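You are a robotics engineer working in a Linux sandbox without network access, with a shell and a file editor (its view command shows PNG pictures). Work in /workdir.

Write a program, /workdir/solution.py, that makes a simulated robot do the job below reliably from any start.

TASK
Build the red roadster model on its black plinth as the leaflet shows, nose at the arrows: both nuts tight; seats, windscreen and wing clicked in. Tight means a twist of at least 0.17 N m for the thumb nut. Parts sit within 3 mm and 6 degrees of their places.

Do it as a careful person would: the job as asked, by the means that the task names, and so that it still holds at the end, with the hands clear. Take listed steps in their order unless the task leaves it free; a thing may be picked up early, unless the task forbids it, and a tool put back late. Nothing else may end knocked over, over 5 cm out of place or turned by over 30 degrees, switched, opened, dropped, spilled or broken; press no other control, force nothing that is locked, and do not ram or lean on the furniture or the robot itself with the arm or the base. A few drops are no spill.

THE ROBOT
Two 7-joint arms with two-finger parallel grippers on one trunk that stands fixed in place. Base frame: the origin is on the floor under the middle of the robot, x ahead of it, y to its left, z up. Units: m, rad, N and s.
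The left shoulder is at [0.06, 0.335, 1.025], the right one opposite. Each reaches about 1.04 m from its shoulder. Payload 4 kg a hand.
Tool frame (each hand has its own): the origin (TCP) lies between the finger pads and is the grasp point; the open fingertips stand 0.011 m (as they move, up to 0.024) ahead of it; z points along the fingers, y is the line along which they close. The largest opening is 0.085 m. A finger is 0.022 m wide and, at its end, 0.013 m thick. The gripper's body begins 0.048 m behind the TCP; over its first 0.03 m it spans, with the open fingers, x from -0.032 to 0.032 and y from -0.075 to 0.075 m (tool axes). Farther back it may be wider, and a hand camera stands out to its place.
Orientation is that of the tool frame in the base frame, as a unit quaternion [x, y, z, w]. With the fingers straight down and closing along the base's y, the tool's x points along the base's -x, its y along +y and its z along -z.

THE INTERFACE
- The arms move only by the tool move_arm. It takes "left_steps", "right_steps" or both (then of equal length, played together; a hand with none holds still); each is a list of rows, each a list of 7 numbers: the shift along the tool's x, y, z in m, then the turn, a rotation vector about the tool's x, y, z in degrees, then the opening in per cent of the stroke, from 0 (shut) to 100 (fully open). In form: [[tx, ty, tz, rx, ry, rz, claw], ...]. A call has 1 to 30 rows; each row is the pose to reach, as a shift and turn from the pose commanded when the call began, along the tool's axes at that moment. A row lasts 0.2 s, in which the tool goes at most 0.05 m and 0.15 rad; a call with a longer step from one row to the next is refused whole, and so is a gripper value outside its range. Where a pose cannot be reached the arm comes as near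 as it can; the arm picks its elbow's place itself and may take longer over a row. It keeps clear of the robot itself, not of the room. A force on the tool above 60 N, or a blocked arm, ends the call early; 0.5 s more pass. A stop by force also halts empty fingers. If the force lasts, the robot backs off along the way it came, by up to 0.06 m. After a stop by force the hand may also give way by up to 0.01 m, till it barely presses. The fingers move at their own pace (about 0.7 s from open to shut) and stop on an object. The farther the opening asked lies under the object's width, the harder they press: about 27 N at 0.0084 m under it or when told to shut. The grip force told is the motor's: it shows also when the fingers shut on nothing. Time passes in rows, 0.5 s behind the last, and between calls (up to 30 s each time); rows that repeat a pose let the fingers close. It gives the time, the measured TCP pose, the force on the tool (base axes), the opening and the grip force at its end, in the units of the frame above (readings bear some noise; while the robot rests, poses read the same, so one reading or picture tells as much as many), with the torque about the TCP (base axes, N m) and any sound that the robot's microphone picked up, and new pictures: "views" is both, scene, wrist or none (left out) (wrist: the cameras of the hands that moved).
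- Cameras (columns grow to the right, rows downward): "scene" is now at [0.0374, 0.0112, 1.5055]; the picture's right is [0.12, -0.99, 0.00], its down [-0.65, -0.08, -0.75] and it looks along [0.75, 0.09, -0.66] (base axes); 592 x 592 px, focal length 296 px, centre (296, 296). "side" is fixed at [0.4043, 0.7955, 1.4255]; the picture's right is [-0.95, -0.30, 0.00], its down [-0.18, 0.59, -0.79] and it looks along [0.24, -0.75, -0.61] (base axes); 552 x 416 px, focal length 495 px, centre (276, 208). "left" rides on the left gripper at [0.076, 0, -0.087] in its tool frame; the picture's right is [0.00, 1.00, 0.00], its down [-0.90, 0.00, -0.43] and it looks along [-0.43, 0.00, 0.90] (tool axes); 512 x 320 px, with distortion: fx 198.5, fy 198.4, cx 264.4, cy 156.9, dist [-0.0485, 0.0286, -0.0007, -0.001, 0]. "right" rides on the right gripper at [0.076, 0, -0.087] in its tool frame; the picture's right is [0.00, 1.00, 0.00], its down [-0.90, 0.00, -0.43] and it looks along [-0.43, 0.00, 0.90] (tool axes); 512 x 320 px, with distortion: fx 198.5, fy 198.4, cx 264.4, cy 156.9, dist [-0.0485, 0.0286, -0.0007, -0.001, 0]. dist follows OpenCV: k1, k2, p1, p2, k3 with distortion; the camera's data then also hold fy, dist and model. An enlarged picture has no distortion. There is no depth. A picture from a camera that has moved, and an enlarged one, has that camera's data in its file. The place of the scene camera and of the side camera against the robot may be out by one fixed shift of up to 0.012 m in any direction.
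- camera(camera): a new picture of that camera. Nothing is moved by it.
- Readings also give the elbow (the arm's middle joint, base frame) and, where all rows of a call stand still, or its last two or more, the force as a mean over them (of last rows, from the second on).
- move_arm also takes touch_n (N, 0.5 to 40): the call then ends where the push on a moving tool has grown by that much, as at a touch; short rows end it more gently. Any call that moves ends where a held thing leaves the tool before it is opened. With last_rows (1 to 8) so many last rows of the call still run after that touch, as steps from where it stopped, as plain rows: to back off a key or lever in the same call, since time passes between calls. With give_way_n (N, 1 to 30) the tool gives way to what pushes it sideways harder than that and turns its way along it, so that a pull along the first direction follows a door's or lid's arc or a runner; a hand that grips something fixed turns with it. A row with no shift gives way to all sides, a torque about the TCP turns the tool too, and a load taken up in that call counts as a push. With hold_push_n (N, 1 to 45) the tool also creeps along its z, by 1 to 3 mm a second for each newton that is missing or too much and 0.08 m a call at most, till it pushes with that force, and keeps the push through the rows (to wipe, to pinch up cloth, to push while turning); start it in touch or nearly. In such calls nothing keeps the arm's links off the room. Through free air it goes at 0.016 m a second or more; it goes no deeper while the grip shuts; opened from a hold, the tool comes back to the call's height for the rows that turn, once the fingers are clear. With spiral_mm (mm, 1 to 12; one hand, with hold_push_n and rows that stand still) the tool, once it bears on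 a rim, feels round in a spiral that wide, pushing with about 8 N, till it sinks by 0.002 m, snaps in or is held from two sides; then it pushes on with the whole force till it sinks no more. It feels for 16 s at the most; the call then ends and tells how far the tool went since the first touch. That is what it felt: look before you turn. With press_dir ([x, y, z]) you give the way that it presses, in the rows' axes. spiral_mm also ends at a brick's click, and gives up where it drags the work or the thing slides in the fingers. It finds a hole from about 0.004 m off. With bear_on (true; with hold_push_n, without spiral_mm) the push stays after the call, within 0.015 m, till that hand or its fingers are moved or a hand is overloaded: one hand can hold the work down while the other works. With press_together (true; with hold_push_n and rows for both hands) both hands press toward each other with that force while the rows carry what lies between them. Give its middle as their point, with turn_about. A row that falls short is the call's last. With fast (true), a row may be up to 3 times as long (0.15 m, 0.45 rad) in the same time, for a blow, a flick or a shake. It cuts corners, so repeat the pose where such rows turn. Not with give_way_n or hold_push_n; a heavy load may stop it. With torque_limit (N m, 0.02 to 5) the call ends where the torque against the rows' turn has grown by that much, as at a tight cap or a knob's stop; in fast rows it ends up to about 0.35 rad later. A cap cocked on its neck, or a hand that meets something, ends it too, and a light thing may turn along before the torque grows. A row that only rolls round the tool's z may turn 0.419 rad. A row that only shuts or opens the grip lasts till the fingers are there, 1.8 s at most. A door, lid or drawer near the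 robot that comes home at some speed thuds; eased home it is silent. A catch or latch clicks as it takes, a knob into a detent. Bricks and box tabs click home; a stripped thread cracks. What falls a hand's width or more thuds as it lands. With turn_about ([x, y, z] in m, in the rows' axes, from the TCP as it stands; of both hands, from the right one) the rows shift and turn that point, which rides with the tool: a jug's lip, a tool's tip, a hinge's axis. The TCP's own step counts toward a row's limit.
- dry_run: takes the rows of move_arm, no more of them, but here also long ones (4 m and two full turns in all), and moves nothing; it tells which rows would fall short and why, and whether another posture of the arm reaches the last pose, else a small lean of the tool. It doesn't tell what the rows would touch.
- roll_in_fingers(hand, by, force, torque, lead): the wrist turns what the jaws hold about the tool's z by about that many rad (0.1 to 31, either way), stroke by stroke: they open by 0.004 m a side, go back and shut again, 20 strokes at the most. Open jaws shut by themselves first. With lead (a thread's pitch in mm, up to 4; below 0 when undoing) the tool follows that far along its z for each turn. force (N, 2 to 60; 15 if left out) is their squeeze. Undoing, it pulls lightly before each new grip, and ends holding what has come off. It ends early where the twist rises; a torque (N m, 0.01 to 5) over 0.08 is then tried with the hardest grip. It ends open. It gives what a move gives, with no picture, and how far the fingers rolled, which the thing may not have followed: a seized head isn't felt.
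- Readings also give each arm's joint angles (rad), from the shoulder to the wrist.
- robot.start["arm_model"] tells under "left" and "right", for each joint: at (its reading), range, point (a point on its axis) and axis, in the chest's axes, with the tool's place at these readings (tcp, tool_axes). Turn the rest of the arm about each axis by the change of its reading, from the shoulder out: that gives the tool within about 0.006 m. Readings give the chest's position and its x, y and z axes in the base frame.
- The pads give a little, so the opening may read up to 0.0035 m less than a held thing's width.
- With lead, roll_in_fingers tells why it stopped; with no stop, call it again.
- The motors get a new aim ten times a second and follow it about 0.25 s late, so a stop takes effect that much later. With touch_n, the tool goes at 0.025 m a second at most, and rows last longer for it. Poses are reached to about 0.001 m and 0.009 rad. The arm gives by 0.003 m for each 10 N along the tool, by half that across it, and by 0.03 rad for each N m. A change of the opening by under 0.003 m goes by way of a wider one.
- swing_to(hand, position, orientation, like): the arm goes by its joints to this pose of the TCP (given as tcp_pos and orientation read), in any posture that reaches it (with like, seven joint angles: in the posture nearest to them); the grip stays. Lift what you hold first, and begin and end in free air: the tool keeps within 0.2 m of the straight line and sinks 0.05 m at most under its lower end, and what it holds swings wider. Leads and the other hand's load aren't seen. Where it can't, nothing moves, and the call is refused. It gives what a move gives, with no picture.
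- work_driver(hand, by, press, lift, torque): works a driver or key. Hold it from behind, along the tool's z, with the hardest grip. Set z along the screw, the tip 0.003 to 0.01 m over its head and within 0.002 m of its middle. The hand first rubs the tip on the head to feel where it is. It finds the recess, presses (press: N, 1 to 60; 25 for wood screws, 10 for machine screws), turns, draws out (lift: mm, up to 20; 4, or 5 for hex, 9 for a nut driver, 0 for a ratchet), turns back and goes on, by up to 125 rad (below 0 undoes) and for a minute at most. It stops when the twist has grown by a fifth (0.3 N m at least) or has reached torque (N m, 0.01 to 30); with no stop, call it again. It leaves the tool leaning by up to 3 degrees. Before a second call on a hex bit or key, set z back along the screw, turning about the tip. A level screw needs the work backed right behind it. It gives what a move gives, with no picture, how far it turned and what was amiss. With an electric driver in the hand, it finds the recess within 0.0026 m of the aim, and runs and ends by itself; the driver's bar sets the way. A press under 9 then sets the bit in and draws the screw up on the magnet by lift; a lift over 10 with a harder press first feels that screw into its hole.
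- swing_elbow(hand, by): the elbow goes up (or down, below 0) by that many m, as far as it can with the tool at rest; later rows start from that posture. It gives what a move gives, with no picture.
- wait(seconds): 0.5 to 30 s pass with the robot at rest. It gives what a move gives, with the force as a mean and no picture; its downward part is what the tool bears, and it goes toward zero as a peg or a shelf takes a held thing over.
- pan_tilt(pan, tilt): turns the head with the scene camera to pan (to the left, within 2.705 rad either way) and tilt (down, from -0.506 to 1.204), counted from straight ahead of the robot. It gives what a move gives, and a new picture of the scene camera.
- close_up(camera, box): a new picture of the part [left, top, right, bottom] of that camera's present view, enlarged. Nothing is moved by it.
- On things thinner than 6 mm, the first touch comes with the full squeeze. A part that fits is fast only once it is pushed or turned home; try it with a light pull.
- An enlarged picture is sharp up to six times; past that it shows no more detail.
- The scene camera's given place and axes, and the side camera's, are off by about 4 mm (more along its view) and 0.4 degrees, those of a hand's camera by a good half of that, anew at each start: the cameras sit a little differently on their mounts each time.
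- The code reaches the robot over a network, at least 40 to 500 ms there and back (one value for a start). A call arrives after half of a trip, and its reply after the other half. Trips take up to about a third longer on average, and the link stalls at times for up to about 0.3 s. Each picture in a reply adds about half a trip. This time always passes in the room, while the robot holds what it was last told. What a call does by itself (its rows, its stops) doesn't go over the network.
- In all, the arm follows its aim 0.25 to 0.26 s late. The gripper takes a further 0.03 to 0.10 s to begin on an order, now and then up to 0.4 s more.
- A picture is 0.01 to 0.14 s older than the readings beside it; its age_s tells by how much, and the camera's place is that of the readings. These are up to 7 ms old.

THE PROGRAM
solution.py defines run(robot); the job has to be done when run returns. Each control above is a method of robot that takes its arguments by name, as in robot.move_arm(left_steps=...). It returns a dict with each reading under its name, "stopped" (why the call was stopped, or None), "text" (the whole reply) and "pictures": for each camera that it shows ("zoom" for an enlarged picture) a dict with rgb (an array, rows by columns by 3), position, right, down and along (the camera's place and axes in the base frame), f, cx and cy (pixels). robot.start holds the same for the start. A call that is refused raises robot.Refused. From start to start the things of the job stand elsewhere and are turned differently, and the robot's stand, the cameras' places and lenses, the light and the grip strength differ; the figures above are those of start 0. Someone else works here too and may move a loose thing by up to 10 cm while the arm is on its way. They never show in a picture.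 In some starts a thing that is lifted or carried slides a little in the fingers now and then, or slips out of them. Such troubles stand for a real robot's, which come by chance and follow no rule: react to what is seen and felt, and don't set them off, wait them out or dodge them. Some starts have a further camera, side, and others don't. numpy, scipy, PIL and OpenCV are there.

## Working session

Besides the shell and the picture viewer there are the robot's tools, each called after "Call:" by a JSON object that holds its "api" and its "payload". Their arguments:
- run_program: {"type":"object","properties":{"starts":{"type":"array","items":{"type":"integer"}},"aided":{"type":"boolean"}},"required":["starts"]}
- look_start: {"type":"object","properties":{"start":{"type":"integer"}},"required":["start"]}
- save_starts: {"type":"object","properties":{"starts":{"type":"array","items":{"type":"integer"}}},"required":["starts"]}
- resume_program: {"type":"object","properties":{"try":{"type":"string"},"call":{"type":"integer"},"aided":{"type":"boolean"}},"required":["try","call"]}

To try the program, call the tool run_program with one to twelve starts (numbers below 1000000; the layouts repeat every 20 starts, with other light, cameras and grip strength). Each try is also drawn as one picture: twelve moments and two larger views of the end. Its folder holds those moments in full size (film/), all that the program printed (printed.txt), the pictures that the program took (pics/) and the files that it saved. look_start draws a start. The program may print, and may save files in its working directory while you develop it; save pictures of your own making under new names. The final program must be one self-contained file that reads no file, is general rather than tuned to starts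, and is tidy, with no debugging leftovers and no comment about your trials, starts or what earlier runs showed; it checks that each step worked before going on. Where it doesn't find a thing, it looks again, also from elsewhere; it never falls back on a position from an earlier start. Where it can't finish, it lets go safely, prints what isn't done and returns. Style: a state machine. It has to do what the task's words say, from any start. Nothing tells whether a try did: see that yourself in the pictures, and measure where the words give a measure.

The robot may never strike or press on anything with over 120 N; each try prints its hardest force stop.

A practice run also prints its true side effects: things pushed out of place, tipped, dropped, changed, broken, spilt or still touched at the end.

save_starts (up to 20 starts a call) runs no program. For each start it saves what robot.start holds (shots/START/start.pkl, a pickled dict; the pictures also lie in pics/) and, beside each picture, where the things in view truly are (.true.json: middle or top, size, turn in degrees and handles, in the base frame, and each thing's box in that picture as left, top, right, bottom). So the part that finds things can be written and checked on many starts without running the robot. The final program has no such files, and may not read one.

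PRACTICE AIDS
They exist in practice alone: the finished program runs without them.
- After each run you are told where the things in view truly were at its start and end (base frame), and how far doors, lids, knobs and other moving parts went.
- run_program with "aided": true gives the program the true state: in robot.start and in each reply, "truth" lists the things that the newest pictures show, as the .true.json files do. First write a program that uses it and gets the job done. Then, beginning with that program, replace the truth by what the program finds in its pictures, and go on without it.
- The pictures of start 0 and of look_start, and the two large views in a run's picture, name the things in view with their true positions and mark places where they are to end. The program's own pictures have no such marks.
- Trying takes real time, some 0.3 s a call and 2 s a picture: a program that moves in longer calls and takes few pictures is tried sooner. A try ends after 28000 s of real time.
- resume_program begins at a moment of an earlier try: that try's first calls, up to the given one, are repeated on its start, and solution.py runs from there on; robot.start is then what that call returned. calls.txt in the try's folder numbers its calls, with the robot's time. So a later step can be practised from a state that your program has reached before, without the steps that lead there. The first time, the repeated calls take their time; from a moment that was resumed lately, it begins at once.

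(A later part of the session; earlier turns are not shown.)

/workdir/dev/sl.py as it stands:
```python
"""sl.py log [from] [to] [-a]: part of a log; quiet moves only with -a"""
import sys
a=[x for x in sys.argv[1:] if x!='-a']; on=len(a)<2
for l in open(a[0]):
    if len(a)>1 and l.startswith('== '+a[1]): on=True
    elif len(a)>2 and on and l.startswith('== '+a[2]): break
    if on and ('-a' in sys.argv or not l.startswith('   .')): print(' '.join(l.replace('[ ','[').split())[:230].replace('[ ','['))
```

```bash
cd /workdir; cat src/a_geometry.py; cat src/c_vision.py
```

```text
"""Builds the roadster model on its plinth.

Every part is known by its shape alone. The head camera proposes where a part lies, a hand
camera measures it by fitting the shape's edges, and the same fit tells how the part sits in
the fingers, where its place on the car is, and whether it has arrived there.

Lengths are in mm and angles in degrees. A pose is a 4 x 4 matrix. The frame of every part is
that of the car: x to the nose, y to the car's left, z up.
"""
import collections
import enum
import functools
import itertools
from dataclasses import dataclass, field, replace

import cv2
import numpy as np
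from scipy.ndimage import distance_transform_edt, maximum_filter
from scipy.spatial import ConvexHull
from scipy.spatial.transform import Rotation

# ---------------------------------------------------------------------------------------------
# Poses
# ---------------------------------------------------------------------------------------------

UP = np.array([0.0, 0.0, 1.0])


def unit(v):
    v = np.asarray(v, float)
    return v / np.maximum(np.linalg.norm(v, axis=-1, keepdims=True), 1e-12)


def frame(axes, origin):
    pose = np.eye(4)
    pose[:3, :3], pose[:3, 3] = axes, origin
    return pose


def shift(x=0.0, y=0.0, z=0.0):
    return frame(np.eye(3), (x, y, z))


def turn(x=0.0, y=0.0, z=0.0):
    """The turn by a rotation vector."""
    return frame(cv2.Rodrigues(np.radians([x, y, z]))[0], (0, 0, 0))


def step(six):
    """The pose that shifts by six[:3] and turns by the rotation vector six[3:]."""
    return shift(*six[:3]) @ turn(*six[3:])


def as_step(pose):
    return np.r_[pose[:3, 3], Rotation.from_matrix(pose[:3, :3]).as_rotvec(degrees=True)]


def inverse(pose):
    return np.linalg.inv(pose)


def carry(pose, points):
    return np.asarray(points, float) @ pose[:3, :3].T + pose[:3, 3]


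def apart(a, b, at=(0, 0, 0)):
    """How far two poses of a thing differ: mm at its point `at`, and degrees."""
    return (float(np.linalg.norm(carry(a, at) - carry(b, at))),
            float(np.linalg.norm(as_step(inverse(a) @ b)[3:])))


def heading(v):
    return float(np.degrees(np.arctan2(v[1], v[0])))


# ---------------------------------------------------------------------------------------------
# Shapes
# ---------------------------------------------------------------------------------------------

RED, DARK, GREY, ORANGE, BROWN, CHROME, WOOD = range(7)


class Solid:
    """A convex body: the hull of some points, grown all round by a radius."""

    def __init__(self, points, colour, radius=0.0):
        self.points, self.colour, self.radius = np.array(points, float), colour, radius

    def hull(self):
        """The bounding planes, and the edges as (corner, corner, normal, normal)."""
        hull = ConvexHull(self.points)
        normals, edges = hull.equations[:, :3], []
        for face, (corners, neighbours) in enumerate(zip(hull.simplices, hull.neighbors)):
            for k, other in enumerate(neighbours):
                if face < other and normals[face] @ normals[other] < 0.99999:
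                    edges.append((corners[k - 1], corners[k - 2], normals[face], normals[other]))
        keep = np.unique(hull.equations.round(4), axis=0, return_index=True)[1]
        return hull.equations[keep] - [0, 0, 0, self.radius], edges


class Mark:
    """A line drawn on a surface, or the rim of a hole in it."""

    def __init__(self, points, normal=UP):
        self.points, self.normal = np.array(points, float), np.array(normal, float)


def box(x0, x1, y0, y1, z0, z1, colour, radius=0.0):
    spans = [(min(a, b) + radius, max(a, b) - radius) for a, b in ((x0, x1), (y0, y1), (z0, z1))]
    return Solid(list(itertools.product(*spans)), colour, radius)


def circle(centre, radius, axis=2, n=24):
    angles = np.linspace(0, 2 * np.pi, n + 1)
    points = np.tile(np.array(centre, float), (n + 1, 1))
    points[:, axis - 2] += radius * np.cos(angles)
    points[:, axis - 1] += radius * np.sin(angles)
    return points


def lathe(centre, axis, rings, colour, n=24):
    """A turned body; rings are (place along the axis, radius)."""
    return Solid(np.vstack([circle(centre + at * np.eye(3)[axis], radius, axis, n)[1:]
                            for at, radius in rings]), colour)


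def loft(sections, colour):
    return [Solid(np.vstack(pair), colour) for pair in zip(sections, sections[1:])]


def tube(path, radius, colour):
    """A round rod, bent in one plane."""
    path = np.array(path, float)
    legs = unit(np.diff(path, axis=0))
    normal = unit(np.cross(legs[0], legs[1]))
    before, after = np.vstack([legs[:1], legs]), np.vstack([legs, legs[-1:]])
    mitres = np.cross(normal, before + after) / (1 + (before * after).sum(1, keepdims=True))
    ring = circle((0, 0, 0), radius, n=14)[1:]
    return loft([at + ring[:, :1] * normal + ring[:, 1:2] * mitre
                 for at, mitre in zip(path, mitres)], colour)


def outline(x0, x1, y0, y1, z0, z1=None):
    z1 = z0 if z1 is None else z1
    return Mark([(x0, y0, z0), (x1, y0, z1), (x1, y1, z1), (x0, y1, z0), (x0, y0, z0)])


class Shape:
    """Solids and marks, with points sampled along every edge that can show in a picture."""

    def __init__(self, solids, marks=(), spacing=1.5):
        self.solids, self.marks = solids, marks
        hulls = [solid.hull() for solid in solids]
        self.planes = np.vstack([planes for planes, _ in hulls])
        self.starts = np.cumsum([0] + [len(planes) for planes, _ in hulls[:-1]])
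        lines, first = [], 0
        for solid, (_, edges) in zip(solids, hulls):
            lines += [(first + i, first + j, *n1, *n2, solid.radius, solid.colour, n1 @ n2 < 0.6)
                      for i, j, n1, n2 in edges]
            first += len(solid.points)
        for mark in marks:
            lines += [(first + i, first + i + 1, *mark.normal, *mark.normal, 0, CHROME, True)
                      for i in range(len(mark.points) - 1)]
            first += len(mark.points)
        points = np.vstack([piece.points for piece in (*solids, *marks)])
        lines = np.array(lines, float)
        ends = lines[:, :2].astype(int)
        lengths = np.linalg.norm(points[ends[:, 1]] - points[ends[:, 0]], axis=1)
        counts = np.where(lengths < 0.3, 0, np.ceil(lengths / spacing)).astype(int)
        share = np.concatenate([(np.arange(n) + 0.5) / max(n, 1) for n in counts])[:, None]
        lines, ends = np.repeat(lines, counts, 0), np.repeat(ends, counts, 0)
        at = points[ends[:, 0]] * (1 - share) + points[ends[:, 1]] * share
        n1, n2, radius = lines[:, 2:5], lines[:, 5:8], lines[:, 8:9]
        bare = (np.all(n1 == n2, axis=1) | (np.minimum(self.gap(at + (radius + 0.4) * n1),
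                                                       self.gap(at + (radius + 0.4) * n2)) > 0.3))
        self.ends, self.share, self.at = ends[bare], share[bare], at[bare]
        self.tangent = unit(points[self.ends[:, 1]] - points[self.ends[:, 0]])
        self.n1, self.n2, self.radius = n1[bare], n2[bare], radius[bare]
        self.colour, self.crease = lines[bare, 9].astype(int), lines[bare, 10] > 0
        self.skin = self.at + self.radius * unit(self.n1 + self.n2)
        self.hull = self.skin[ConvexHull(self.skin).vertices]
        self.centre, self.size = (self.hull.min(0) + self.hull.max(0)) / 2, np.ptp(self.hull, axis=0)
        self.no_edges = Edges(*np.zeros((6, 0)))
        self.bounds = self.around(0)

    def core(self):
        """Points inside the shape, each as far as can be from those before it."""
        inner = []
        for solid in self.solids:
            corners, middle = solid.points[::len(solid.points) // 16 + 1], solid.points.mean(axis=0)
            inner += [0.4 * (a + b) + 0.2 * middle for a in corners for b in corners]
        inner, chosen = np.array(inner), []
        distances = np.linalg.norm(inner - self.centre, axis=1)
        for _ in range(40):
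            chosen.append(inner[distances.argmax()])
            distances = np.minimum(distances, np.linalg.norm(inner - chosen[-1], axis=1))
        return np.array(chosen)

    def around(self, margin):
        """The corners of a box that leaves a margin round the shape."""
        return self.centre + (self.size / 2 + margin) * list(itertools.product((-1, 1), repeat=3))

    def gap(self, points):
        """About how far each point is from the shape; below zero inside it."""
        heights = points @ self.planes[:, :3].T + self.planes[:, 3]
        return np.maximum.reduceat(heights, self.starts, axis=1).min(axis=1)

    def hides(self, points, eye):
        """Whether the shape lies between each point and the eye."""
        rays = eye - points
        aside = np.linalg.norm(np.cross(unit(rays), self.centre - eye), axis=1)
        hidden = aside < np.linalg.norm(self.size) / 2
        if not hidden.any():
            return hidden
        height = points[hidden] @ self.planes[:, :3].T + self.planes[:, 3]
        slope = rays[hidden] @ self.planes[:, :3].T
        slope[np.abs(slope) < 1e-9] = 1e-9
        cross = -height / slope
        enter = np.maximum.reduceat(np.where(slope < 0, cross, 0.0), self.starts, axis=1)
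        leave = np.minimum.reduceat(np.where(slope > 0, cross, 1.0), self.starts, axis=1)
        hidden[hidden] = (enter < leave).any(axis=1)
        return hidden

    def edges_seen(self, pose, eye, screens=(), most=10000):
        """The edge points that an eye sees of the shape at a pose; screens are (shape, pose)."""
        eye = carry(inverse(pose), eye)
        sight = unit(eye - self.at)
        facing1, facing2 = (self.n1 * sight).sum(1), (self.n2 * sight).sum(1)
        rim = facing1 * facing2 < 0
        index = np.flatnonzero(rim | (self.crease & (np.minimum(facing1, facing2) > 0.12)))
        index = index[::len(index) // most + 1]
        rim, sight, tangent = rim[index], sight[index], self.tangent[index]
        mean = unit(self.n1[index] + self.n2[index])
        across = np.cross(tangent, sight)
        seen = np.linalg.norm(across, axis=1) > 0.25
        across = unit(across) * np.sign((across * mean).sum(1, keepdims=True))
        outward = np.where(rim[:, None], across, mean)
        points = self.at[index] + self.radius[index] * outward
        probes = points + outward * (0.3 + 0.5 * self.radius[index]) + 0.3 * sight
        seen[seen] = ~self.hides(probes[seen], eye)
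        for shape, place in screens:
            into = inverse(place) @ pose
            if shape is not self or np.linalg.norm(carry(into, self.centre) - self.centre) > 20:
                seen[seen] = ~shape.hides(carry(into, probes[seen]), carry(into, eye))
        weight = np.where(rim, 1.0, 0.6 / (1 + 3 * self.radius[index, 0]))
        return Edges(index, points, tangent, outward, rim, weight).pick(seen)

    def information(self, pose, eye, screens):
        """How firmly the edges that an eye sees hold the shape's pose, as a 6 x 6 matrix."""
        edges = self.edges_seen(pose, eye, screens)
        sights = edges.points - carry(inverse(pose), eye)
        across = unit(np.cross(edges.tangent, sights))
        rates = np.c_[across, np.cross(edges.points - self.centre, across) / self.size.max()]
        nearness = 300 / np.maximum(np.linalg.norm(sights, axis=1), 250)
        return (rates.T * edges.weight * nearness ** 2) @ rates


def clearance(one, pose, other, other_pose, enough=10.0):
    """About how far two shapes are from each other, up to `enough`; below zero if they overlap."""
    least = enough
    between = np.linalg.norm(carry(pose, one.centre) - carry(other_pose, other.centre))
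    if between > (np.linalg.norm(one.size) + np.linalg.norm(other.size)) / 2 + enough:
        return least
    for a, b, into in ((one, other, inverse(other_pose) @ pose), (other, one, inverse(pose) @ other_pose)):
        points = carry(into, a.skin)
        points = points[np.all(np.abs(points - b.centre) < b.size / 2 + enough, axis=1)]
        if len(points):
            least = min(least, b.gap(points).min())
    return float(least)


def overlap(one, pose, other, other_pose, error):
    """Whether two shapes share more room than an error of so many mm can explain."""
    gap = clearance(one, pose, other, other_pose)
    shared = gap < 1 and np.mean(other.gap(carry(inverse(other_pose) @ pose, one.core)) < 0.7)
    return gap < -error or shared > error / 12


@dataclass
class Edges:
    index: np.ndarray
    points: np.ndarray
    tangent: np.ndarray
    outward: np.ndarray
    rim: np.ndarray
    weight: np.ndarray

    def pick(self, which):
        return Edges(*(values[which] for values in vars(self).values()))


# ---------------------------------------------------------------------------------------------
# Pictures
# ---------------------------------------------------------------------------------------------

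def camera_pose(picture):
    """The pose that the robot gives for a picture's camera: x right, y down, z ahead."""
    u, _, vt = np.linalg.svd(np.stack([picture[k] for k in ("right", "down", "along")], axis=1))
    return frame(u @ vt, 1000 * np.asarray(picture["position"], float))


def sample(image, uv):
    flat = uv.reshape(-1, 2).astype(np.float32)
    padded = np.vstack([flat, np.zeros((-len(flat) % 1000, 2), np.float32)]).reshape(-1, 1000, 2)
    values = cv2.remap(image, padded, None, cv2.INTER_LINEAR, borderMode=cv2.BORDER_CONSTANT)
    return values.reshape(padded.size // 2, -1)[:len(flat)].reshape(*uv.shape[:-1], -1)


def stitch(tiles):
    """One picture from overlapping close-ups of the same view, evened out in brightness."""
    if len(tiles) == 1:
        return tiles[0]
    f, size = max(tile["f"] for tile in tiles), np.array(tiles[0]["rgb"].shape[1::-1])
    centres = np.array([(tile["cx"], tile["cy"]) for tile in tiles])
    scales = np.array([[f / tile["f"]] for tile in tiles])
    centre = (centres * scales).max(axis=0)
    whole = tuple(np.ceil(centre + ((size - centres) * scales).max(axis=0)).astype(int))
    ramps = [np.minimum(np.arange(n), np.arange(n)[::-1]).clip(0.01, 12) for n in size]
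    feather = np.outer(ramps[1], ramps[0]).astype(np.float32)
    total, weights = np.zeros((*whole[::-1], 3), np.float32), np.zeros(whole[::-1], np.float32)
    for tile, own, scale in zip(tiles, centres, scales):
        warp = np.c_[scale * np.eye(2), centre - 0.5 - scale * (own - 0.5)]
        rgb = cv2.warpAffine(tile["rgb"].astype(np.float32), warp, whole, flags=cv2.INTER_CUBIC,
                             borderMode=cv2.BORDER_REPLICATE)
        weight = cv2.warpAffine(feather, warp, whole)
        both = (weight > 1) & (weights > 1)
        if both.any():
            rgb *= (total[both] / weights[both, None]).mean() / max(rgb[both].mean(), 1)
        total += rgb * weight[..., None]
        weights += weight
    gaps = weights < 1e-3
    rgb = total / np.maximum(weights, 1e-3)[..., None]
    nearest = distance_transform_edt(gaps, return_distances=False, return_indices=True)
    return {**tiles[0], "rgb": rgb[tuple(nearest)].clip(0), "f": f, "cx": centre[0], "cy": centre[1]}


class Slack:
    """Small unknown steps along and about three axes, each expected within its spread."""

    def __init__(self, *spread):
        self.spread, self.x = np.maximum(spread, 0.001), np.zeros(6)


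class Loose:
    """A pose known but for some slack; its joints are (slack, the frame that it counts in)."""

    def __init__(self, start, *joints):
        self.start, self.joints = start, list(joints)

    @property
    def pose(self):
        pose = self.start
        for slack, pivot in self.joints:
            pose = pivot @ step(slack.x) @ inverse(pivot) @ pose
        return pose

    def rates(self, points, gradients, slacks):
        """How fast points that ride along climb their gradients with each of some slacks."""
        rates = np.zeros((len(points), len(slacks), 6))
        for slack, pivot in self.joints:
            if slack in slacks:
                moments = np.radians(np.cross(points - pivot[:3, 3], gradients))
                rates[:, slacks.index(slack)] = np.c_[gradients @ pivot[:3, :3],
                                                      moments @ pivot[:3, :3]]
        return rates.reshape(len(points), -1)


class Body(Loose):
    """A shape to be fitted; a fit tells which edge points show, and the share that are met."""

    def __init__(self, shape, start, *joints):
        super().__init__(start, *joints)
        self.shape, self.seen, self.score = shape, [], 0.0

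    @property
    def count(self):
        return len(self.seen)

    @property
    def worth(self):
        """The score, marked down where few edge points show."""
        return self.score * self.count / (self.count + 10)


class View(Loose):
    """An enlarged picture. Its screens are the (shape, pose) that may hide what is looked for."""

    def __init__(self, picture, mount):
        given = camera_pose(picture)
        super().__init__(given, (mount, given))
        self.rgb, self.screens, self.maps, self.colours = picture["rgb"], [], {}, None
        self.f, self.centre = picture["f"], np.array([picture["cx"], picture["cy"]]) - 0.5
        self.limits = np.array(self.rgb.shape[1::-1]) - 1
        tones = cv2.GaussianBlur(np.log(self.rgb.astype(np.float32) + 25), (0, 0), 0.9)
        light = tones.mean(axis=2, keepdims=True)
        tones = light + 2 * (tones - light)
        self.slopes = [cv2.Sobel(tones, -1, dx, 1 - dx, scale=0.125) for dx in (1, 0)]
        self.grain = float(np.median(np.linalg.norm(self.slopes[0], axis=2)))

    def pixels(self, local):
        """Where points given in the camera's frame show."""
        return local[..., :2] / np.maximum(local[..., 2:], 1.0) * self.f + self.centre

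    def project(self, points):
        return self.pixels(carry(inverse(self.pose), points))

    def on_level(self, uv, height):
        """The points at a given height that show at some pixels."""
        uv, pose = np.asarray(uv, float), self.pose
        rays = np.concatenate([(uv - self.centre) / self.f, np.ones_like(uv[..., :1])], axis=-1)
        rays, eye = rays @ pose[:3, :3].T, pose[:3, 3]
        return eye + rays * (height - eye[2]) / np.minimum(rays[..., 2:], -1e-6)

    def shows(self, uv, margin=3):
        return np.all((uv >= margin) & (uv <= self.limits - margin), axis=-1)

    def edges(self, shape, pose, most=10000):
        """The edge points in this picture of a shape at a pose, thinned out to so many."""
        corners = self.project(carry(pose, shape.bounds))
        if np.any(corners.max(0) < 0) or np.any(corners.min(0) > self.limits):
            return shape.no_edges
        edges = shape.edges_seen(pose, self.pose[:3, 3], self.screens, most)
        return edges.pick(self.shows(self.project(carry(pose, edges.points))))

    def trace(self, edges, pose):
        """The pixels of edge points, the directions across them, and how those go with a shift."""
        camera = self.pose
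        to_camera = inverse(camera) @ pose
        local = carry(to_camera, edges.points)
        uv = self.pixels(local)
        along = unit(self.pixels(carry(to_camera, edges.points + 0.1 * edges.tangent)) - uv)
        across = along[:, ::-1] * [1, -1]
        gradients = np.c_[across, -(across * local[:, :2]).sum(1) / local[:, 2]]
        return uv, across, self.f / local[:, 2:] * gradients @ camera[:3, :3].T

    def strength(self, uv, across):
        """How strongly the picture changes across a direction, and not along it."""
        dx, dy = self.slopes if uv is None else (sample(slope, uv) for slope in self.slopes)
        nx, ny = across[..., :1], across[..., 1:]
        return np.maximum(np.linalg.norm(dx * nx + dy * ny, axis=-1)
                          - np.linalg.norm(dx * ny - dy * nx, axis=-1), 0)

    def clarity(self, strength):
        """An edge's strength as a figure from 0 to 1."""
        return strength ** 2 / (strength ** 2 + (0.035 + 1.5 * self.grain) ** 2)

    def edges_near(self, uv, across, reach):
        """For each point, the offsets (px) and clarities of the best edges on a line across."""
        offsets = np.arange(-np.ceil(reach) - 1, np.ceil(reach) + 1.1, 0.5)
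        line = uv[:, None] + offsets[:, None] * across[:, None]
        aside = 1.5 * across[:, None, ::-1] * [1, -1]
        level = np.mean([self.strength(line + k * aside, across[:, None]) for k in (-1, 1)], axis=0)
        before, here, after = level[:, :-4], level[:, 2:-2], level[:, 4:]
        peak = (here >= level[:, 1:-3]) & (here > level[:, 3:-1])
        finer = np.clip(0.5 * (after - before) / np.maximum(2 * here - before - after, 1e-9), -1, 1)
        best = np.argsort(-np.where(peak, here, 0), axis=1)[:, :5]
        return (np.take_along_axis(offsets[2:-2] + finer, best, 1),
                np.take_along_axis(np.where(peak, self.clarity(here), 0), best, 1))

    def edge_maps(self, slack):
        """For each of eight directions, the clearest edge within `slack` px of each pixel."""
        if "sharp" not in self.maps:
            ways = circle((0, 0, 0), 1, n=16)[:8, :2].astype(np.float32)
            self.maps["sharp"] = [(255 * self.clarity(self.strength(None, way))).astype(np.uint8)
                                  for way in ways]
        if slack not in self.maps:
            disc = cv2.getStructuringElement(cv2.MORPH_ELLIPSE, (2 * slack + 1,) * 2)
            self.maps[slack] = np.stack([cv2.GaussianBlur(cv2.dilate(sharp, disc), (0, 0), slack / 2)
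                                         for sharp in self.maps["sharp"]])
        return self.maps[slack]

    def cells(self, poses, points):
        """The rows and columns at which some points of a thing show in each of many poses."""
        poses = (inverse(self.pose) @ poses).astype(np.float32)
        local = points.astype(np.float32) @ poses[:, :3, :3].swapaxes(1, 2) + poses[:, None, :3, 3]
        uv = np.rint(self.pixels(local)).clip(0, self.limits).astype(int)
        return uv[..., 1], uv[..., 0]

    def rate(self, edges, pose, poses, slack):
        """How well edges seen at one pose are met, within `slack` mm, at each of many near it."""
        _, across, gradients = self.trace(edges, pose)
        ways = np.rint(np.arctan2(across[:, 1], across[:, 0]) / np.pi * 8).astype(int) % 8
        scale = np.median(np.linalg.norm(gradients, axis=1))
        maps = self.edge_maps(int(np.clip(round(0.7 * slack * scale), 1, 8)))
        return maps[(ways, *self.cells(poses, edges.points))] @ edges.weight / 255


def align(bodies, views, slacks, reach):
    """Sets the slacks so that the bodies' edges lie on those within `reach` mm in the views."""
    spread = np.concatenate([slack.spread for slack in slacks])
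    for wide in (reach, max(reach / 2.5, 0.8), 0.8):
        rows = []
        for (number, body), view in itertools.product(enumerate(bodies), views):
            pose = body.pose
            edges = view.edges(body.shape, pose)
            if len(edges.index) < 3:
                continue
            points = carry(pose, edges.points)
            uv, across, gradients = view.trace(edges, pose)
            scale = np.linalg.norm(gradients, axis=1)
            rates = body.rates(points, gradients, slacks) - view.rates(points, gradients, slacks)
            rows.append((*view.edges_near(uv, across, max(wide * np.median(scale), 3)), rates,
                         scale[:, None], edges.weight, edges.points, np.full(len(uv), number)))
        if not rows:
            return
        offsets, clarity, rates, scale, weight, seen, owner = map(np.concatenate, zip(*rows))
        x = np.concatenate([slack.x for slack in slacks])
        noise, misses = np.hypot(0.15 * scale, 0.5), offsets
        for blur in np.geomspace(wide / 1.6, wide / 5, 8):
            belief = clarity * np.exp(-0.5 * (misses / np.hypot(blur * scale, 0.5)) ** 2)
            belief *= 0.1 * weight[:, None] / noise ** 2 / (belief.sum(1, keepdims=True) + 0.15)
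            change = np.linalg.solve((rates.T * belief.sum(1)) @ rates + np.diag(spread ** -2.0),
                                     rates.T @ (belief * offsets).sum(1) - x / spread ** 2)
            misses = offsets - (rates @ change)[:, None]
        for slack, six in zip(slacks, (x + change).reshape(-1, 6)):
            slack.x = six
    met = (clarity * np.exp(-0.5 * (misses / (2 * noise)) ** 2)).max(axis=1)
    for number, body in enumerate(bodies):
        own = owner == number
        body.seen, body.score = seen[own], met[own] @ weight[own] / max(weight[own].sum(), 1)


def fit_near(shape, views, pose, spread, pivot, reach=2.0):
    """Fits a shape close to a given pose; `spread` counts in the frame `pivot`."""
    slack = Slack(*spread)
    body = Body(shape, pose, (slack, pivot))
    align([body], views, [slack], reach)
    return body


def fit_around(shape, views, pose, spread, pivot, leeway):
    """Like fit_near, but first tries all steps up to `leeway`, in mm and degrees."""
    best = fit_near(shape, views, pose, spread, pivot)
    lever = np.linalg.norm(carry(inverse(pivot) @ pose, shape.skin), axis=1).mean()
    spans = np.array(leeway, float) * np.repeat([1, np.radians(lever)], 3)
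    slack = max(1.2, (np.prod(2 * spans[spans > 0]) / 12000) ** (1 / np.count_nonzero(spans)))
    steps = np.array(list(itertools.product(*(
        np.linspace(-limit, limit, 2 * int(np.ceil(span / slack)) + 1)
        for limit, span in zip(leeway, spans)))))
    moves = np.tile(np.eye(4), (len(steps), 1, 1))
    moves[:, :3, :3] = Rotation.from_rotvec(steps[:, 3:], degrees=True).as_matrix()
    moves[:, :3, 3] = steps[:, :3]
    poses, ratings = pivot @ moves @ inverse(pivot) @ pose, np.zeros(len(moves))
    for view in views:
        edges = view.edges(shape, pose, 250)
        if len(edges.index) >= 10:
            ratings += view.rate(edges, pose, poses, slack)
    for start in distinct(poses, ratings, shape, 3, 2.5):
        fit = fit_near(shape, views, start, spread, start @ inverse(pose) @ pivot, max(2.0, slack))
        if fit.worth > 1.04 * best.worth:
            best = fit
    return best


def distinct(poses, ratings, shape, count, distance):
    """The best rated poses that lie some distance from each other."""
    marks = shape.centre + np.vstack([np.diag(shape.size), -np.diag(shape.size)]) / 2
    order = np.argsort(-ratings)[:2000]
    places = marks @ poses[order, :3, :3].swapaxes(1, 2) + poses[order, None, :3, 3]
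    chosen = []
    while len(order) and len(chosen) < count:
        chosen.append(poses[order[0]])
        far = np.linalg.norm(places - places[0], axis=2).max(axis=1) > distance
        order, places = order[far], places[far]
    return chosen
```

```bash
cd /workdir; cat src/b_parts.tpl
```

```text
# ---------------------------------------------------------------------------------------------
# The kit
# ---------------------------------------------------------------------------------------------

def plinth_shape():
    length, width, stud, collar, collar_top = $159.59, $71.54, $66.92, $10.85, $6.09
    shank, thread, top = $2.92, $2.97, $71.19
    base, tip, middle, half = $130.79, $155.27, $58.04, $10.2
    solids = [box(-length, length, -width, width, -12, 0, DARK, 0.8)]
    for x in (-stud, stud):
        solids += [lathe((x, 0, 0), 2, [(0, collar), (collar_top, collar)], DARK),
                   lathe((x, 0, 0), 2, [(collar_top, shank), (56, shank)], CHROME),
                   lathe((x, 0, 0), 2, [(56, thread), (top - 1.5, thread), (top, 1.7)], CHROME)]
    arrows = [Mark([(base, y - half, 0), (tip, y, 0), (base, y + half, 0), (base, y - half, 0)])
              for y in (-middle, middle)]
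    return Shape(solids, arrows, spacing=2.0)


def pin(x, y, z0, z1, radius):
    return lathe((x, y, 0), 2, [(z0, radius), (z1 - 1.5, radius), (z1, radius - 1.3)], CHROME, 12)


def rib(x0, x1, y0, y1, top):
    return Solid(np.vstack([box(x0, x1, y0, y1, 4, top - 1.2, GREY).points,
                            box(x0 + 1.2, x1 - 1.2, y0 + 1.2, y1 - 1.2, 4, top, GREY).points]), GREY)


def pan_shape():
    strip, sill, block, nose, deck, seat = $27.87, $53.8, $21.77, $27.34, $24.94, $24
    fork_in, fork_out, fork_top, hole = $22.42, $27.42, $23.09, $3.43
    solids = [box($-142.94, $142.77, -strip, strip, 0, 4, GREY, 0.4),
              box($-60.14, $61.52, -sill, sill, 0, 4, GREY, 0.4),
              box($34.66, $78.39, -block, block, 4, deck, GREY, 0.8),
              box($-76.12, $-42.29, -block, block, 4, deck, GREY, 0.8),
              box($115.47, $142.19, -nose, nose, 4, deck, DARK, 0.8),
              box($-142.83, $-102.15, -nose, nose, 4, deck, DARK, 0.8),
              pin($121.43, 0, deck, 31, 3), pin($-108.25, 0, deck, 31, 3),
              rib($-22.29, $6.92, -2.2, 2.2, $10.98)]
    for side in (1, -1):
        solids += [pin($49.55, side * $43.88, 4, $13.26, 3), pin($-51.2, side * $43.88, 4, $13.28, 3),
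                   pin($26.59, side * $31.91, 4, $12.36, 2.4),
                   rib($-25.25, $-9.33, side * seat - 4.2, side * seat + 4.2, $10.01)]
        for axle in ($91.41, $-88.11):
            y0, y1 = side * fork_in, side * fork_out
            solids += [box(axle - 7.6, axle + 7.6, y0, y1, 4, $13.65, GREY)]
            solids += [Solid([(axle + way * dx, y, z) for y in (y0, y1) for dx, z in
                              ((2.7, 12), (2.7, fork_top - 4), (5, fork_top), (7.6, fork_top),
                               (7.6, 12))], GREY) for way in (1, -1)]
    return Shape(solids, [Mark(circle((x, 0, deck), hole)) for x in ($66.49, $-67.2)], spacing=2.0)


def wheels_shape():
    inner, outer, tyre, bevel, sleeve, grip = $46.95, $61.91, $21.93, $2.01, $21.63, $5.92
    solids = [lathe((0, 0, 0), 1, [(-inner, 2.3), (inner, 2.3)], CHROME, 16),
              lathe((0, 0, 0), 1, [(-sleeve, grip - 2), (3 - sleeve, grip), (sleeve - 3, grip),
                                   (sleeve, grip - 2)], DARK, 16)]
    for side in (1, -1):
        rings = [(inner, tyre - bevel), (inner + 2, tyre), (outer - 2, tyre), (outer, tyre - bevel)]
        solids.append(lathe((0, 0, 0), 1, [(side * y, r) for y, r in rings], DARK, 40))
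    return Shape(solids)


def dashboard_shape():
    half, width, top, slot, gap = $6.88, $45.21, $42.87, $20.35, $2.28
    x, y, z = $-13, $23.97, $32.96
    solids = [box(-half, half, -width, width, 0, top, DARK, 1.2)]
    solids += tube(circle((x, y, z), $9.19, 0, 12), 1.3, ORANGE)
    return Shape(solids, [outline(-gap, gap, -slot, slot, top),
                          Mark(circle((-half, 0, $35.64), 3.2, 0, 12), (-1, 0, 0))])


def console_shape():
    half, width, high = $24.84, $5.87, $20.69
    profile = [(-half, 0), (half, 0), (half, high), ($15.59, high), (-half, $14.86)]
    x, z = $4.5, $23
    return Shape([Solid([(x, y, z) for x, z in profile for y in (-width, width)], DARK),
                  lathe((x, 0, z), 2, [(-2.1, 0.8), (-0.9, 2.1), (0.9, 2.1), (2.1, 0.8)], CHROME, 10)], spacing=1.0)


def seat_shape():
    width, back, head = $14.41, $14.32, $7.84
    return Shape([box($-16.2, $18.58, -width, width, 0, $10.57, ORANGE, 1.8),
                  box($-17.12, $-6.25, -back, back, 8, $41.38, ORANGE, 2.5),
                  box($-18.07, $-9.33, -head, head, 39, $52.42, ORANGE, 2.3)], spacing=1.0)


def panel(profile, width, crown):
    """A curved body panel from (x, height of its sides)."""
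    return loft([[(x, -width, 0), (x, width, 0)]
                 + [(x, k * width, z + crown * (1 - k * k)) for k in (-1, -0.5, 0, 0.5, 1)]
                 for x, z in profile], RED)


def bonnet_shape():
    profile = [($-58.43, $20.12), (-25, $22.09), (0, $23.2), (12, $21.43), (24, $20.47), (35, $15.26),
               (45, $9.17), ($51.79, $3.83)]
    x, radius, top = $-26, $12.92, $29.68
    return Shape(panel(profile, $27.91, $2.16) + [lathe((x, 0, 0), 2, [(15, radius), (top, radius)], RED)],
                 [Mark(circle((x, 0, top), $3.41))])


def deck_shape():
    profile = [($-51.18, $16.04), (-47, $20.1), (-42, $22.55), (-25, $25.13), (0, $26.87), (12, $26.81),
               (30, $24.44), ($52.52, $21.91)]
    x, radius, top = $26.57, $12.79, $29.77
    hoop_x, hoop_y, hoop_z, hoop_r, slot = $46.52, $19.96, $23.62, $2.88, $2.82
    marks = [Mark(circle((x, 0, top), $3.4)), outline($-41.56, $-24.97, -slot, slot, $24.98, $27.3)]
    marks += [Mark(circle((hoop_x, y, hoop_z), hoop_r, n=16)) for y in (-hoop_y, hoop_y)]
    return Shape(panel(profile, $27.96, $2.26) + [lathe((x, 0, 0), 2, [(15, radius), (top, radius)], RED)],
                 marks)


def nut_shape():
    radius, top = $12.04, $10.33
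    return Shape([lathe((0, 0, 0), 2, [(0, radius), (top, radius)], GREY, 32)],
                 [Mark(circle((0, 0, top), $3.4))], spacing=1.0)


def flank_shape(side):
    """side is 1 for the left flank and -1 for the right one."""
    inner, door, rear, front, arch, arch_z = 27.5, $45.97, $-42.21, $33.3, $25.56, $12.09
    axles = ($-89.14, $90.68)
    # x, underside, inner top, top, outermost y
    table = np.array([($-146.07, $3.73, $37.11, $38.36, $45.28), (-141, $3.29, $41.77, $43.05, $52.45),
                      (-133, $1.4, $44.39, $46.34, $56.98), (-115, 0, $46.31, $48.89, $61.2),
                      (-100, 0, $47.45, $53.5, $61.27), (-89, 0, $47.77, $52.33, $64.57),
                      (-75, 0, $46.87, $53.66, $60.81), (-63, 0, $45.01, $47.09, $61.09),
                      (-42, 0, $42.87, $44.6, $59.19), (-20, 0, 40, $41.39, $57.49), (0, 0, 40, $40.61, $56.81),
                      (18, 0, 40, $41.05, $57.33), (34, 0, $41.05, $42.77, $58), (66, 0, $42.73, $45.28, $60.09),
                      (80, 0, $43.58, $48.57, $60.93), (91, 0, $43.85, $48.69, $63.36),
                      (104, 0, $42.49, $45.66, $62.92), (117, 0, $39.24, $40.53, $59.49),
                      (128, $1.02, $35.55, $36.78, $56.11), (137, $2.82, $30.41, $32.25, $51.61),
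                      ($143.74, $4.03, $25.2, $24.98, $41.05)])
    tuck, low, high, ridge, shoulder_y, shoulder_z = $1.88, $0.18, $0.79, $0.62, $0.95, $0.86

    def section(x, wall, arched):
        under, inner_top, top, outer = (np.interp(x, table[:, 0], column) for column in table.T[1:])
        span, height = outer - inner, top - under
        points = [(outer - tuck, under), (outer, under + low * height), (outer, under + high * height),
                  (inner + shoulder_y * span, under + shoulder_z * height),
                  (inner + ridge * span, top), (wall, inner_top if wall == inner else top), (wall, under)]
        rise = arch_z + np.sqrt(max(arch ** 2 - min((x - a) ** 2 for a in axles), 0)) if arched else 0
        return [(x, side * y, max(z, rise)) for y, z in points]

    stations = table[:, 0]
    runs = [([*stations[:3], axles[0] - arch], inner, False), ([axles[0] + arch, rear], inner, False),
            ([rear, *stations[9:12], front], door, False), ([front, 50, axles[1] - arch], inner, False),
            ([axles[1] + arch, *stations[-3:]], inner, False)]
    runs += [(a - arch * np.cos(np.linspace(0, np.pi, 11)), inner, True) for a in axles]
    return Shape([solid for xs, wall, arched in runs
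                  for solid in loft([section(x, wall, arched) for x in xs], RED)], spacing=2.0)


def tab(half, width, z0, z1):
    """A flat peg, bevelled at its lower end."""
    return Solid(np.vstack([box(-half, half, -width, width, z0 + 1, z1, DARK).points,
                            box(1 - half, half - 1, 1 - width, width - 1, z0, z1, DARK).points]), DARK)


def windscreen_shape():
    """The origin is under the sill, above the middle of the tab."""
    back, front, width = $-4.42, $3.64, $44.59
    (x0, y0, z0), (x1, y1, z1) = ($-0.29, $43.8, $3.09), ($-17.34, $37.84, $25.84)
    corners = np.array([(x0, y0, z0), (x1, y1, z1), (x1, -y1, z1), (x0, -y0, z0)])
    glass = Solid(np.vstack([corners - (0.5, 0, 0), corners + (0.5, 0, 0)]), DARK)
    inside = corners - (0, 1.15, 0) * np.sign(corners) - np.outer((0, 1, 1, 0), (-0.66, 0, 0.88))
    faces = np.array([(0.8, 0, 0.6), (-0.8, 0, -0.6)])
    return Shape([box(back, front, -width, width, 0, $2.77, DARK, 0.3), glass,
                  *tube(corners, $1.1, DARK), tab($1.93, $19.85, $-9.95, 0)],
                 [Mark(inside + 0.7 * face, face) for face in faces])


def wing_shape():
    """The origin is on the top of the blade."""
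    chord, span, plate, outer = $10.84, $48.29, $12.73, $50.13
    solids = [box(-chord, chord, -span, span, $-4.01, 0, DARK, 1.7), tab($7.84, $2.48, $-29.09, -3)]
    solids += [box(-plate, plate, side * (outer - 2.2), side * outer, $-8.24, $3.7, RED, 0.9)
               for side in (1, -1)]
    return Shape(solids)


def hoop_shape():
    """The origin is in the middle of the top bar."""
    half, bend = $20.05, $8.35
    quarter = [(half - bend * (1 - np.sin(a)), -bend * (1 - np.cos(a)))
               for a in np.linspace(0, np.pi / 2, 5)] + [(half, $-35.2)]
    path = [(0, -y, z) for y, z in quarter[::-1]] + [(0, y, z) for y, z in quarter]
    return Shape(tube(path, $2.35, CHROME), spacing=1.0)


def hoop_stand_shape():
    half, width, top, hole = $7.86, $29.95, $12.18, $20.12
    return Shape([box(-half, half, -width, width, 0, top, BROWN, 0.5)],
                 [Mark(circle((0, y, top), 2.9, n=16)) for y in (-hole, hole)])


def windscreen_stand_shape():
    half, width, top = $10.78, $21.99, $9.75
    return Shape([box(-half, half, -width, width, 0, top, BROWN, 0.5)])


def wing_stand_shape():
    half, width, top = $15.01, $11.95, $12.39
    return Shape([box(-half, half, -width, width, 0, top, BROWN, 0.5)])


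def fingertip(opening):
    """How far the fingers' ends stand ahead of the TCP."""
    return np.sqrt(57.5 ** 2 - (opening / 2 - 5.5) ** 2) - 33


@functools.cache
def fingers_shape(opening):
    """The two fingers with their links, in the tool frame."""
    pad, tip = opening / 2, fingertip(opening)
    lug = -0.31 * opening - tip
    links = [(11, [(0, 0), (11, 0), (14, -20), (14, -38), (0, -38)]),
             (8, [(7, -36), (32, -42), (32, -57), (5, -50)]),
             (8, [(28, lug), (37, lug), (37, -80), (28, -80)]),
             (20, [(1, -42), (13, -38), (25, -57), (62 - pad, -80 - tip), (7 - pad, -80 - tip)])]
    return Shape([Solid([(x, side * (pad + y), tip + z) for x in (-half, half) for y, z in corners], DARK)
                  for side in (1, -1) for half, corners in links], spacing=2.5)


@functools.cache
def palm_shape():
    """The gripper's body with its camera and the wrist, in the tool frame."""
    return Shape([box(-38, 38, -42, 42, -150, -62, DARK), box(-20, 20, -65, 65, -110, -72, DARK),
                  box(30, 100, -16, 16, -125, -78, DARK), box(-58, -30, -20, 20, -145, -98, DARK),
                  box(30, 78, -50, 50, -195, -145, GREY),
                  lathe((0, 0, 0), 2, [(-350, 50), (-150, 50)], GREY, 8)], spacing=6.0)
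```

```bash
cd /workdir; python3 dev/sl.py runs/017_start116/log.txt "left seat" "bonnet" -a | cut -c1-230 | head -120
```

```text
== left seat -> APPROACH 1283s real
grasp right cost 0.29 (-10, 0, 25) play 10.0 cant 0 lean [-0. -0. 0.] [-0. -0. 0.]
> approach #262 0s 1283s real
.#263 l [459.1 465.5 1023.4] F [0.4 1. 0.6] M [0.04, -0.01, 0.0] open 85.1
.#264 r [556.7 -194.5 850.9] F [0.2 -0.6 -0.5] M [0.0, 0.0, 0.02] open 85.1
f046_left_seat_approach seat 0.90/265 moved [-0.01 -0.17 0.19 0.01 -0.27 0.42]
f047_left_seat_approach seat 0.41/221 moved [-0.26 -0.25 0.06 0.1 -0.18 0.26]
> pick #265 0s 1290s real
.#266 r [559. -194.4 851. ] F [-0.2 0.2 -0.7] M [0.0, -0.01, 0.0] open 39.2
#267 r touch_n=6 [560.4 -194.3 796. ] F [0.4 0.5 0.5] M [0.0, 0.01, 0.01] open 39.2
.#268 r [560.4 -194.3 796.2] F [-0.4 0.8 0.2] M [0.0, 0.01, 0.01] open 28.8
#269 r touch_n=20 [561.4 -195.1 821.4] F [0.8 0.1 0.1] M [-0.01, -0.02, 0.02] open 28.8
> bring #269 516s 1297s real
.#270 r [574.6 12. 859.3] F [0. -0.2 0.3] M [0.02, -0.02, 0.01] open 28.8
.#271 l [376.3 115.8 925.2] F [-0.5 0.2 0.5] M [-0.01, -0.01, 0.0] open 85.1
f048_left_seat_bring seat 0.87/430 moved [-0.35 0.31 -0.31 0.18 0.51 0.12]
f049_left_seat_bring seat 0.89/430 moved [0.29 0.26 0.58 -0.11 0.49 0.21]
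car moved [0.07 0.28 0.01] vs target [0.13 -0.78 41.42 0.09 -0.04 0.01] off 0.9 mean 0.84 low []
> insert #275 0s 1315s real
.#276 r [574.6 12.1 859.5] F [0. 0.3 -0.4] M [0.02, -0.02, -0.01] open 28.8
#277 r touch_n=5 [574.3 11.6 826.4] F [0.1 0.3 0.2] M [0.0, -0.02, -0.02] open 28.8 gap [-0.35 -0.37 8.32 0.09 -0.04 0.01]
#278 r touch_n=5 [574.1 11.4 818.5] F [0.1 1.1 -3.1] M [-0.02, 0.06, 0.03] open 28.8 gap [-0.55 -0.15 0.42 0.09 -0.04 0.01] heard: snap stopped in row 12 (right hand): TOUCH
> click #278 538s 1325s real
> release #278 538s 1325s real
.#279 r [574.2 11.4 818.6] F [0. 0.5 0.1] M [0.01, 0.0, 0.0] open 34.5
#280 r touch_n=8 [573.4 11.5 853.6] F [-0.1 -0.9 -0.3] M [0.02, -0.03, 0.01] open 34.5
.#281 r [573.6 11.4 875.8] F [1.1 0. 0.2] M [-0.06, 0.01, 0.01] open 34.5
.#282 r [573.8 11.6 874.6] F [-0.1 0.5 0.5] M [-0.01, 0.01, 0.02] open 85.5
> check #282 544s 1329s real
f050_left_seat_check seat 0.83/548 moved [-0.33 -0.2 -0.57 0.23 -0.74 -0.52]
f051_left_seat_check seat 0.88/564 moved [0.28 0.24 0.46 -0.16 0.57 0.16]
car moved [-0.15 0.02 0.07] vs target [0.15 -0.04 0.36 0.17 -0.23 -0.35] off 0.6 mean 0.82 low []
== left seat -> CHOOSE 1340s real
== right seat -> APPROACH 1340s real
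grasp right cost 0.36 (-10, 0, 25) play 10.0 cant 0 lean [-0. 0. 0.] [-0. -0. 0.]
> approach #285 0s 1340s real
.#286 l [460.9 464.9 1025.1] F [-0.7 0.6 -0.1] M [-0.02, 0.0, -0.01] open 85.1
.#287 r [560.6 -261.5 849.8] F [-0.4 -0.5 -0.9] M [0.01, 0.0, 0.02] open 85.5
f052_right_seat_approach seat 0.90/265 moved [-0.01 0.28 0.18 0.03 -0.23 0.93]
f053_right_seat_approach seat 0.40/220 moved [-0.32 -0.18 0.04 0.32 0.12 0.37]
> pick #288 0s 1348s real
.#289 r [560.7 -262.8 850. ] F [-1. 0.2 0.2] M [-0.03, -0.04, 0.02] open 38.1
#290 r touch_n=6 [559.4 -262.9 796.2] F [-0.2 0.7 -0.5] M [-0.02, -0.03, -0.01] open 38.1
.#291 r [559.5 -263. 796.5] F [0.2 -0.6 0.5] M [0.0, -0.01, 0.0] open 28.8
#292 r touch_n=20 [559.8 -262.8 821.6] F [0. 0.5 0.4] M [-0.02, 0.01, 0.02] open 28.8
> bring #292 565s 1357s real
.#293 r [620.9 12.5 858.4] F [0.5 0.7 -0.3] M [-0.01, -0.02, 0.03] open 28.8
.#294 l [422.6 132.9 902.2] F [0.2 -0.2 0.1] M [0.0, 0.0, 0.01] open 85.1
f054_right_seat_bring seat 0.87/432 moved [0.38 0.3 -0.31 -0.24 0.08 0.19]
f055_right_seat_bring seat 0.89/437 moved [0.3 0.3 0.5 -0.03 0.18 0.02]
car moved [-0.09 -0.27 -0.1 ] vs target [1.49 0.78 40.21 -0.18 0.05 -0.28] off 1.9 mean 0.84 low []
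> insert #298 0s 1381s real
.#299 r [621.8 11. 858.2] F [0.5 -0.8 0.1] M [-0.02, -0.02, 0.0] open 28.8
#300 r touch_n=5 [621.8 11.8 827.2] F [0.2 -0.6 0.7] M [-0.04, 0.0, 0.0] open 28.8 gap [0.77 0.17 8.8 -0.18 0.05 0.21]
#301 r touch_n=5 [621.9 10.9 818.5] F [-0.7 -0.5 4.2] M [-0.02, 0.17, -0.02] open 28.8 gap [-0.13 0.24 0.1 -0.02 0.05 0.21] heard: snap
> click #301 589s 1392s real
> release #301 589s 1392s real
#302 r [621.9 11. 816.3] F [0.2 -0.2 0. ] M [-0.02, 0.0, -0.01] open 34.9 heard: pop
#303 r touch_n=8 [622.3 10.4 851.6] F [-0.1 -0.9 -0.1] M [0.01, 0.01, 0.01] open 34.9
.#304 r [621.9 9.3 870.9] F [-0.2 -0.1 -0.6] M [0.01, -0.02, -0.02] open 34.9
.#305 r [621.9 9.3 870.9] F [0.3 0.5 0.3] M [0.01, 0.03, 0.0] open 85.0
> check #305 595s 1397s real
f056_right_seat_check seat 0.82/463 moved [-0.67 -0.55 -0.39 0.45 -1.54 -0.63]
f057_right_seat_check seat 0.89/464 moved [0.06 0.36 0.51 -0.2 1.44 0.16]
car moved [-0.04 0.01 0.01] vs target [-0.05 0.08 0.23 0.26 -0.09 -0.01] off 0.3 mean 0.82 low []
right seat: it isn't in its seat
> recover #307 0s 1404s real
== right seat -> APPROACH 1404s real
grasp left cost 0.51 (-10, 0, 25) play 10.0 cant 0 lean [0. 0. -0.] [-0. -0. 0.]
> approach #307 0s 1404s real
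.#308 r [457.9 -465. 1025.4] F [-1.3 0.3 -0.6] M [-0.05, -0.03, 0.02] open 85.0
.#309 l [621.4 11.3 875. ] F [0.1 -0.2 0. ] M [0.0, 0.0, 0.03] open 85.1
f058_right_seat_approach seat 0.82/199 moved [-0.57 -0.13 -0.23 -0.04 -0.23 0.16]
f059_right_seat_approach seat 0.31/243 moved [0.52 1.09 -0.03 0.11 0. 4.6 ]
> pick #311 0s 1415s real
.#312 l [621.8 10.8 875.4] F [0.7 -0.8 0. ] M [0.0, -0.01, 0.02] open 38.4
#313 l touch_n=6 [621.8 11.5 819.2] F [0.5 -1.2 0. ] M [0.01, -0.03, 0.03] open 38.4
.#314 l [621.8 11.5 819.5] F [0. 0.3 0.2] M [-0.01, -0.02, -0.02] open 28.8
#315 l touch_n=20 [622.6 10.8 844.6] F [-2.2 -0.4 -2.2] M [-0.08, -0.01, 0.02] open 28.8 gap [-0.68 -0.75 25.44 0.12 -0.41 0.3 ]
> bring #315 618s 1425s real
#316 l [622.3 11.7 859.6] F [0.4 0.5 -4.2] M [-0.1, -0.09, 0.01] open 28.8
.#317 r [461.5 -135.2 903.4] F [1. 0.6 0.2] M [-0.01, 0.0, 0.03] open 85.0
f060_right_seat_bring seat 0.50/290 moved [-0.04 -0.1 0.1 -0.46 0.48 -0.19]
LOW car mean 0.11
f061_right_seat_bring plinth 0.22/367 moved [0.11 0.35 0.3 0. 0. 0.14]
LOW car mean 0.11
right seat: the car isn't where it was
> recover #320 0s 1459s real
#321 l touch_n=20 [622.3 11.2 884.4] F [-0.3 0.3 -4.2] M [-0.11, -0.12, 0.01] open 28.8
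> bring #321 635s 1477s real
.#322 r [457. -465.6 1025.5] F [-0.4 -0.7 0. ] M [-0.02, 0.0, 0.03] open 85.0
#323 l [622.8 12.7 859. ] F [-0.4 0.9 -0.3] M [0.05, -0.01, -0.04] open 28.8 heard: pop
.#324 r [463.1 -135.2 901.7] F [-0.6 -0.4 -0.5] M [-0.05, 0.01, 0.02] open 85.0
f062_right_seat_bring seat 0.78/300 moved [0.51 -0.22 -0.42 -0.51 0.17 -0.43]
f063_right_seat_bring seat 0.85/302 moved [0.6 0.01 -0.34 -0.07 -1.11 0.11]
car moved [-0.35 -0.22 -0.16] vs target [0.91 -0.56 40.01 0.54 -1. 0.2 ] off 1.2 mean 0.78 low []
> insert #327 0s 1504s real
.#328 l [622.3 12.6 859.6] F [0.5 0.6 -0.3] M [-0.01, 0.01, 0.02] open 28.8
#329 l touch_n=5 [621.9 12.5 828.3] F [-1.1 1.6 0.4] M [0.03, 0.0, -0.01] open 28.8 gap [-0.17 -0.01 9.05 0.06 -0.03 0.2 ]
#330 l touch_n=5 [622.2 12.7 819.4] F [-1.8 0.3 4.6] M [0.11, 0.08, 0.03] open 28.8 gap [0.08 -0.23 0.16 0.14 -0.11 0.2 ] heard: snap
#331 l hold_push_n=8 [622.3 12.6 819.4] F [-2.4 1.6 8.2] M [0.15, 0.18, 0.02] open 28.8 gap [-0.02 -0.33 0.16 0.14 -0.11 0.2 ]
#332 l [622.2 12.7 819.4] F [-1.1 -0.8 5.4] M [0.12, 0.14, 0.05] open 28.8 gap [0.08 -0.23 0.16 0.14 -0.11 0.2 ]
> click #332 663s 1523s real
#333 l hold_push_n=13 [622.3 12.6 819.3] F [-3.9 0.8 13. ] M [0.2, 0.29, 0.02] open 28.8 gap [-0.02 -0.33 0.06 0.14 -0.11 0.2 ]
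#334 l [622.2 12.7 819.4] F [0.6 -0.3 7.4] M [0.14, 0.21, 0.0] open 28.8 gap [0.01 -0.3 0.15 0.06 -0.03 0.2 ]
#335 l hold_push_n=18 [622.3 12.6 819.3] F [-3.4 1.5 18. ] M [0.2, 0.4, -0.04] open 28.8 gap [-0.09 -0.4 0.05 0.06 -0.03 0.2 ]
#336 l [622.2 12.7 819.3] F [-0.6 0.2 11.2] M [0.12, 0.3, 0.01] open 28.8 gap [-0.06 -0.37 0.04 -0.02 0.05 0.2 ]
#337 l touch_n=2.5 [622.2 12.7 819.4] F [0.9 -1.8 5. ] M [0.03, 0.15, 0.01] open 28.8 gap [-0.12 -0.3 0.13 0.06 0.13 0.2 ]
right seat: it doesn't click in
> recover #337 671s 1547s real
#338 l touch_n=20 [620.8 12.9 839. ] F [-0.4 -3. -4.3] M [-0.17, -0.11, 0.01] open 28.8 gap [-0.16 0.91 19.68 -0.1 0.46 0.04]
> bring #338 674s 1555s real
.#339 r [457.9 -464.4 1025. ] F [-0.3 0.5 -0.7] M [0.01, -0.04, 0.02] open 85.0 gap [-0.06 0.8 20.08 -0.1 0.46 0.04]
#340 l [620.7 12.6 852.7] F [1.3 -0.1 -2.8] M [-0.11, -0.11, 0.01] open 28.8
.#341 r [459. -134.8 897.2] F [-0.5 -0.7 0.2] M [-0.05, 0.02, 0.0] open 85.0
f064_right_seat_bring seat 0.51/299 moved [-0.49 -0.01 0.14 -0.4 1.61 -0.08]
LOW car mean 0.12
f065_right_seat_bring plinth 0.27/319 moved [-0.37 1.18 -0.24 0. 0. -0.2 ]
LOW car mean 0.12
right seat: the car isn't where it was
```

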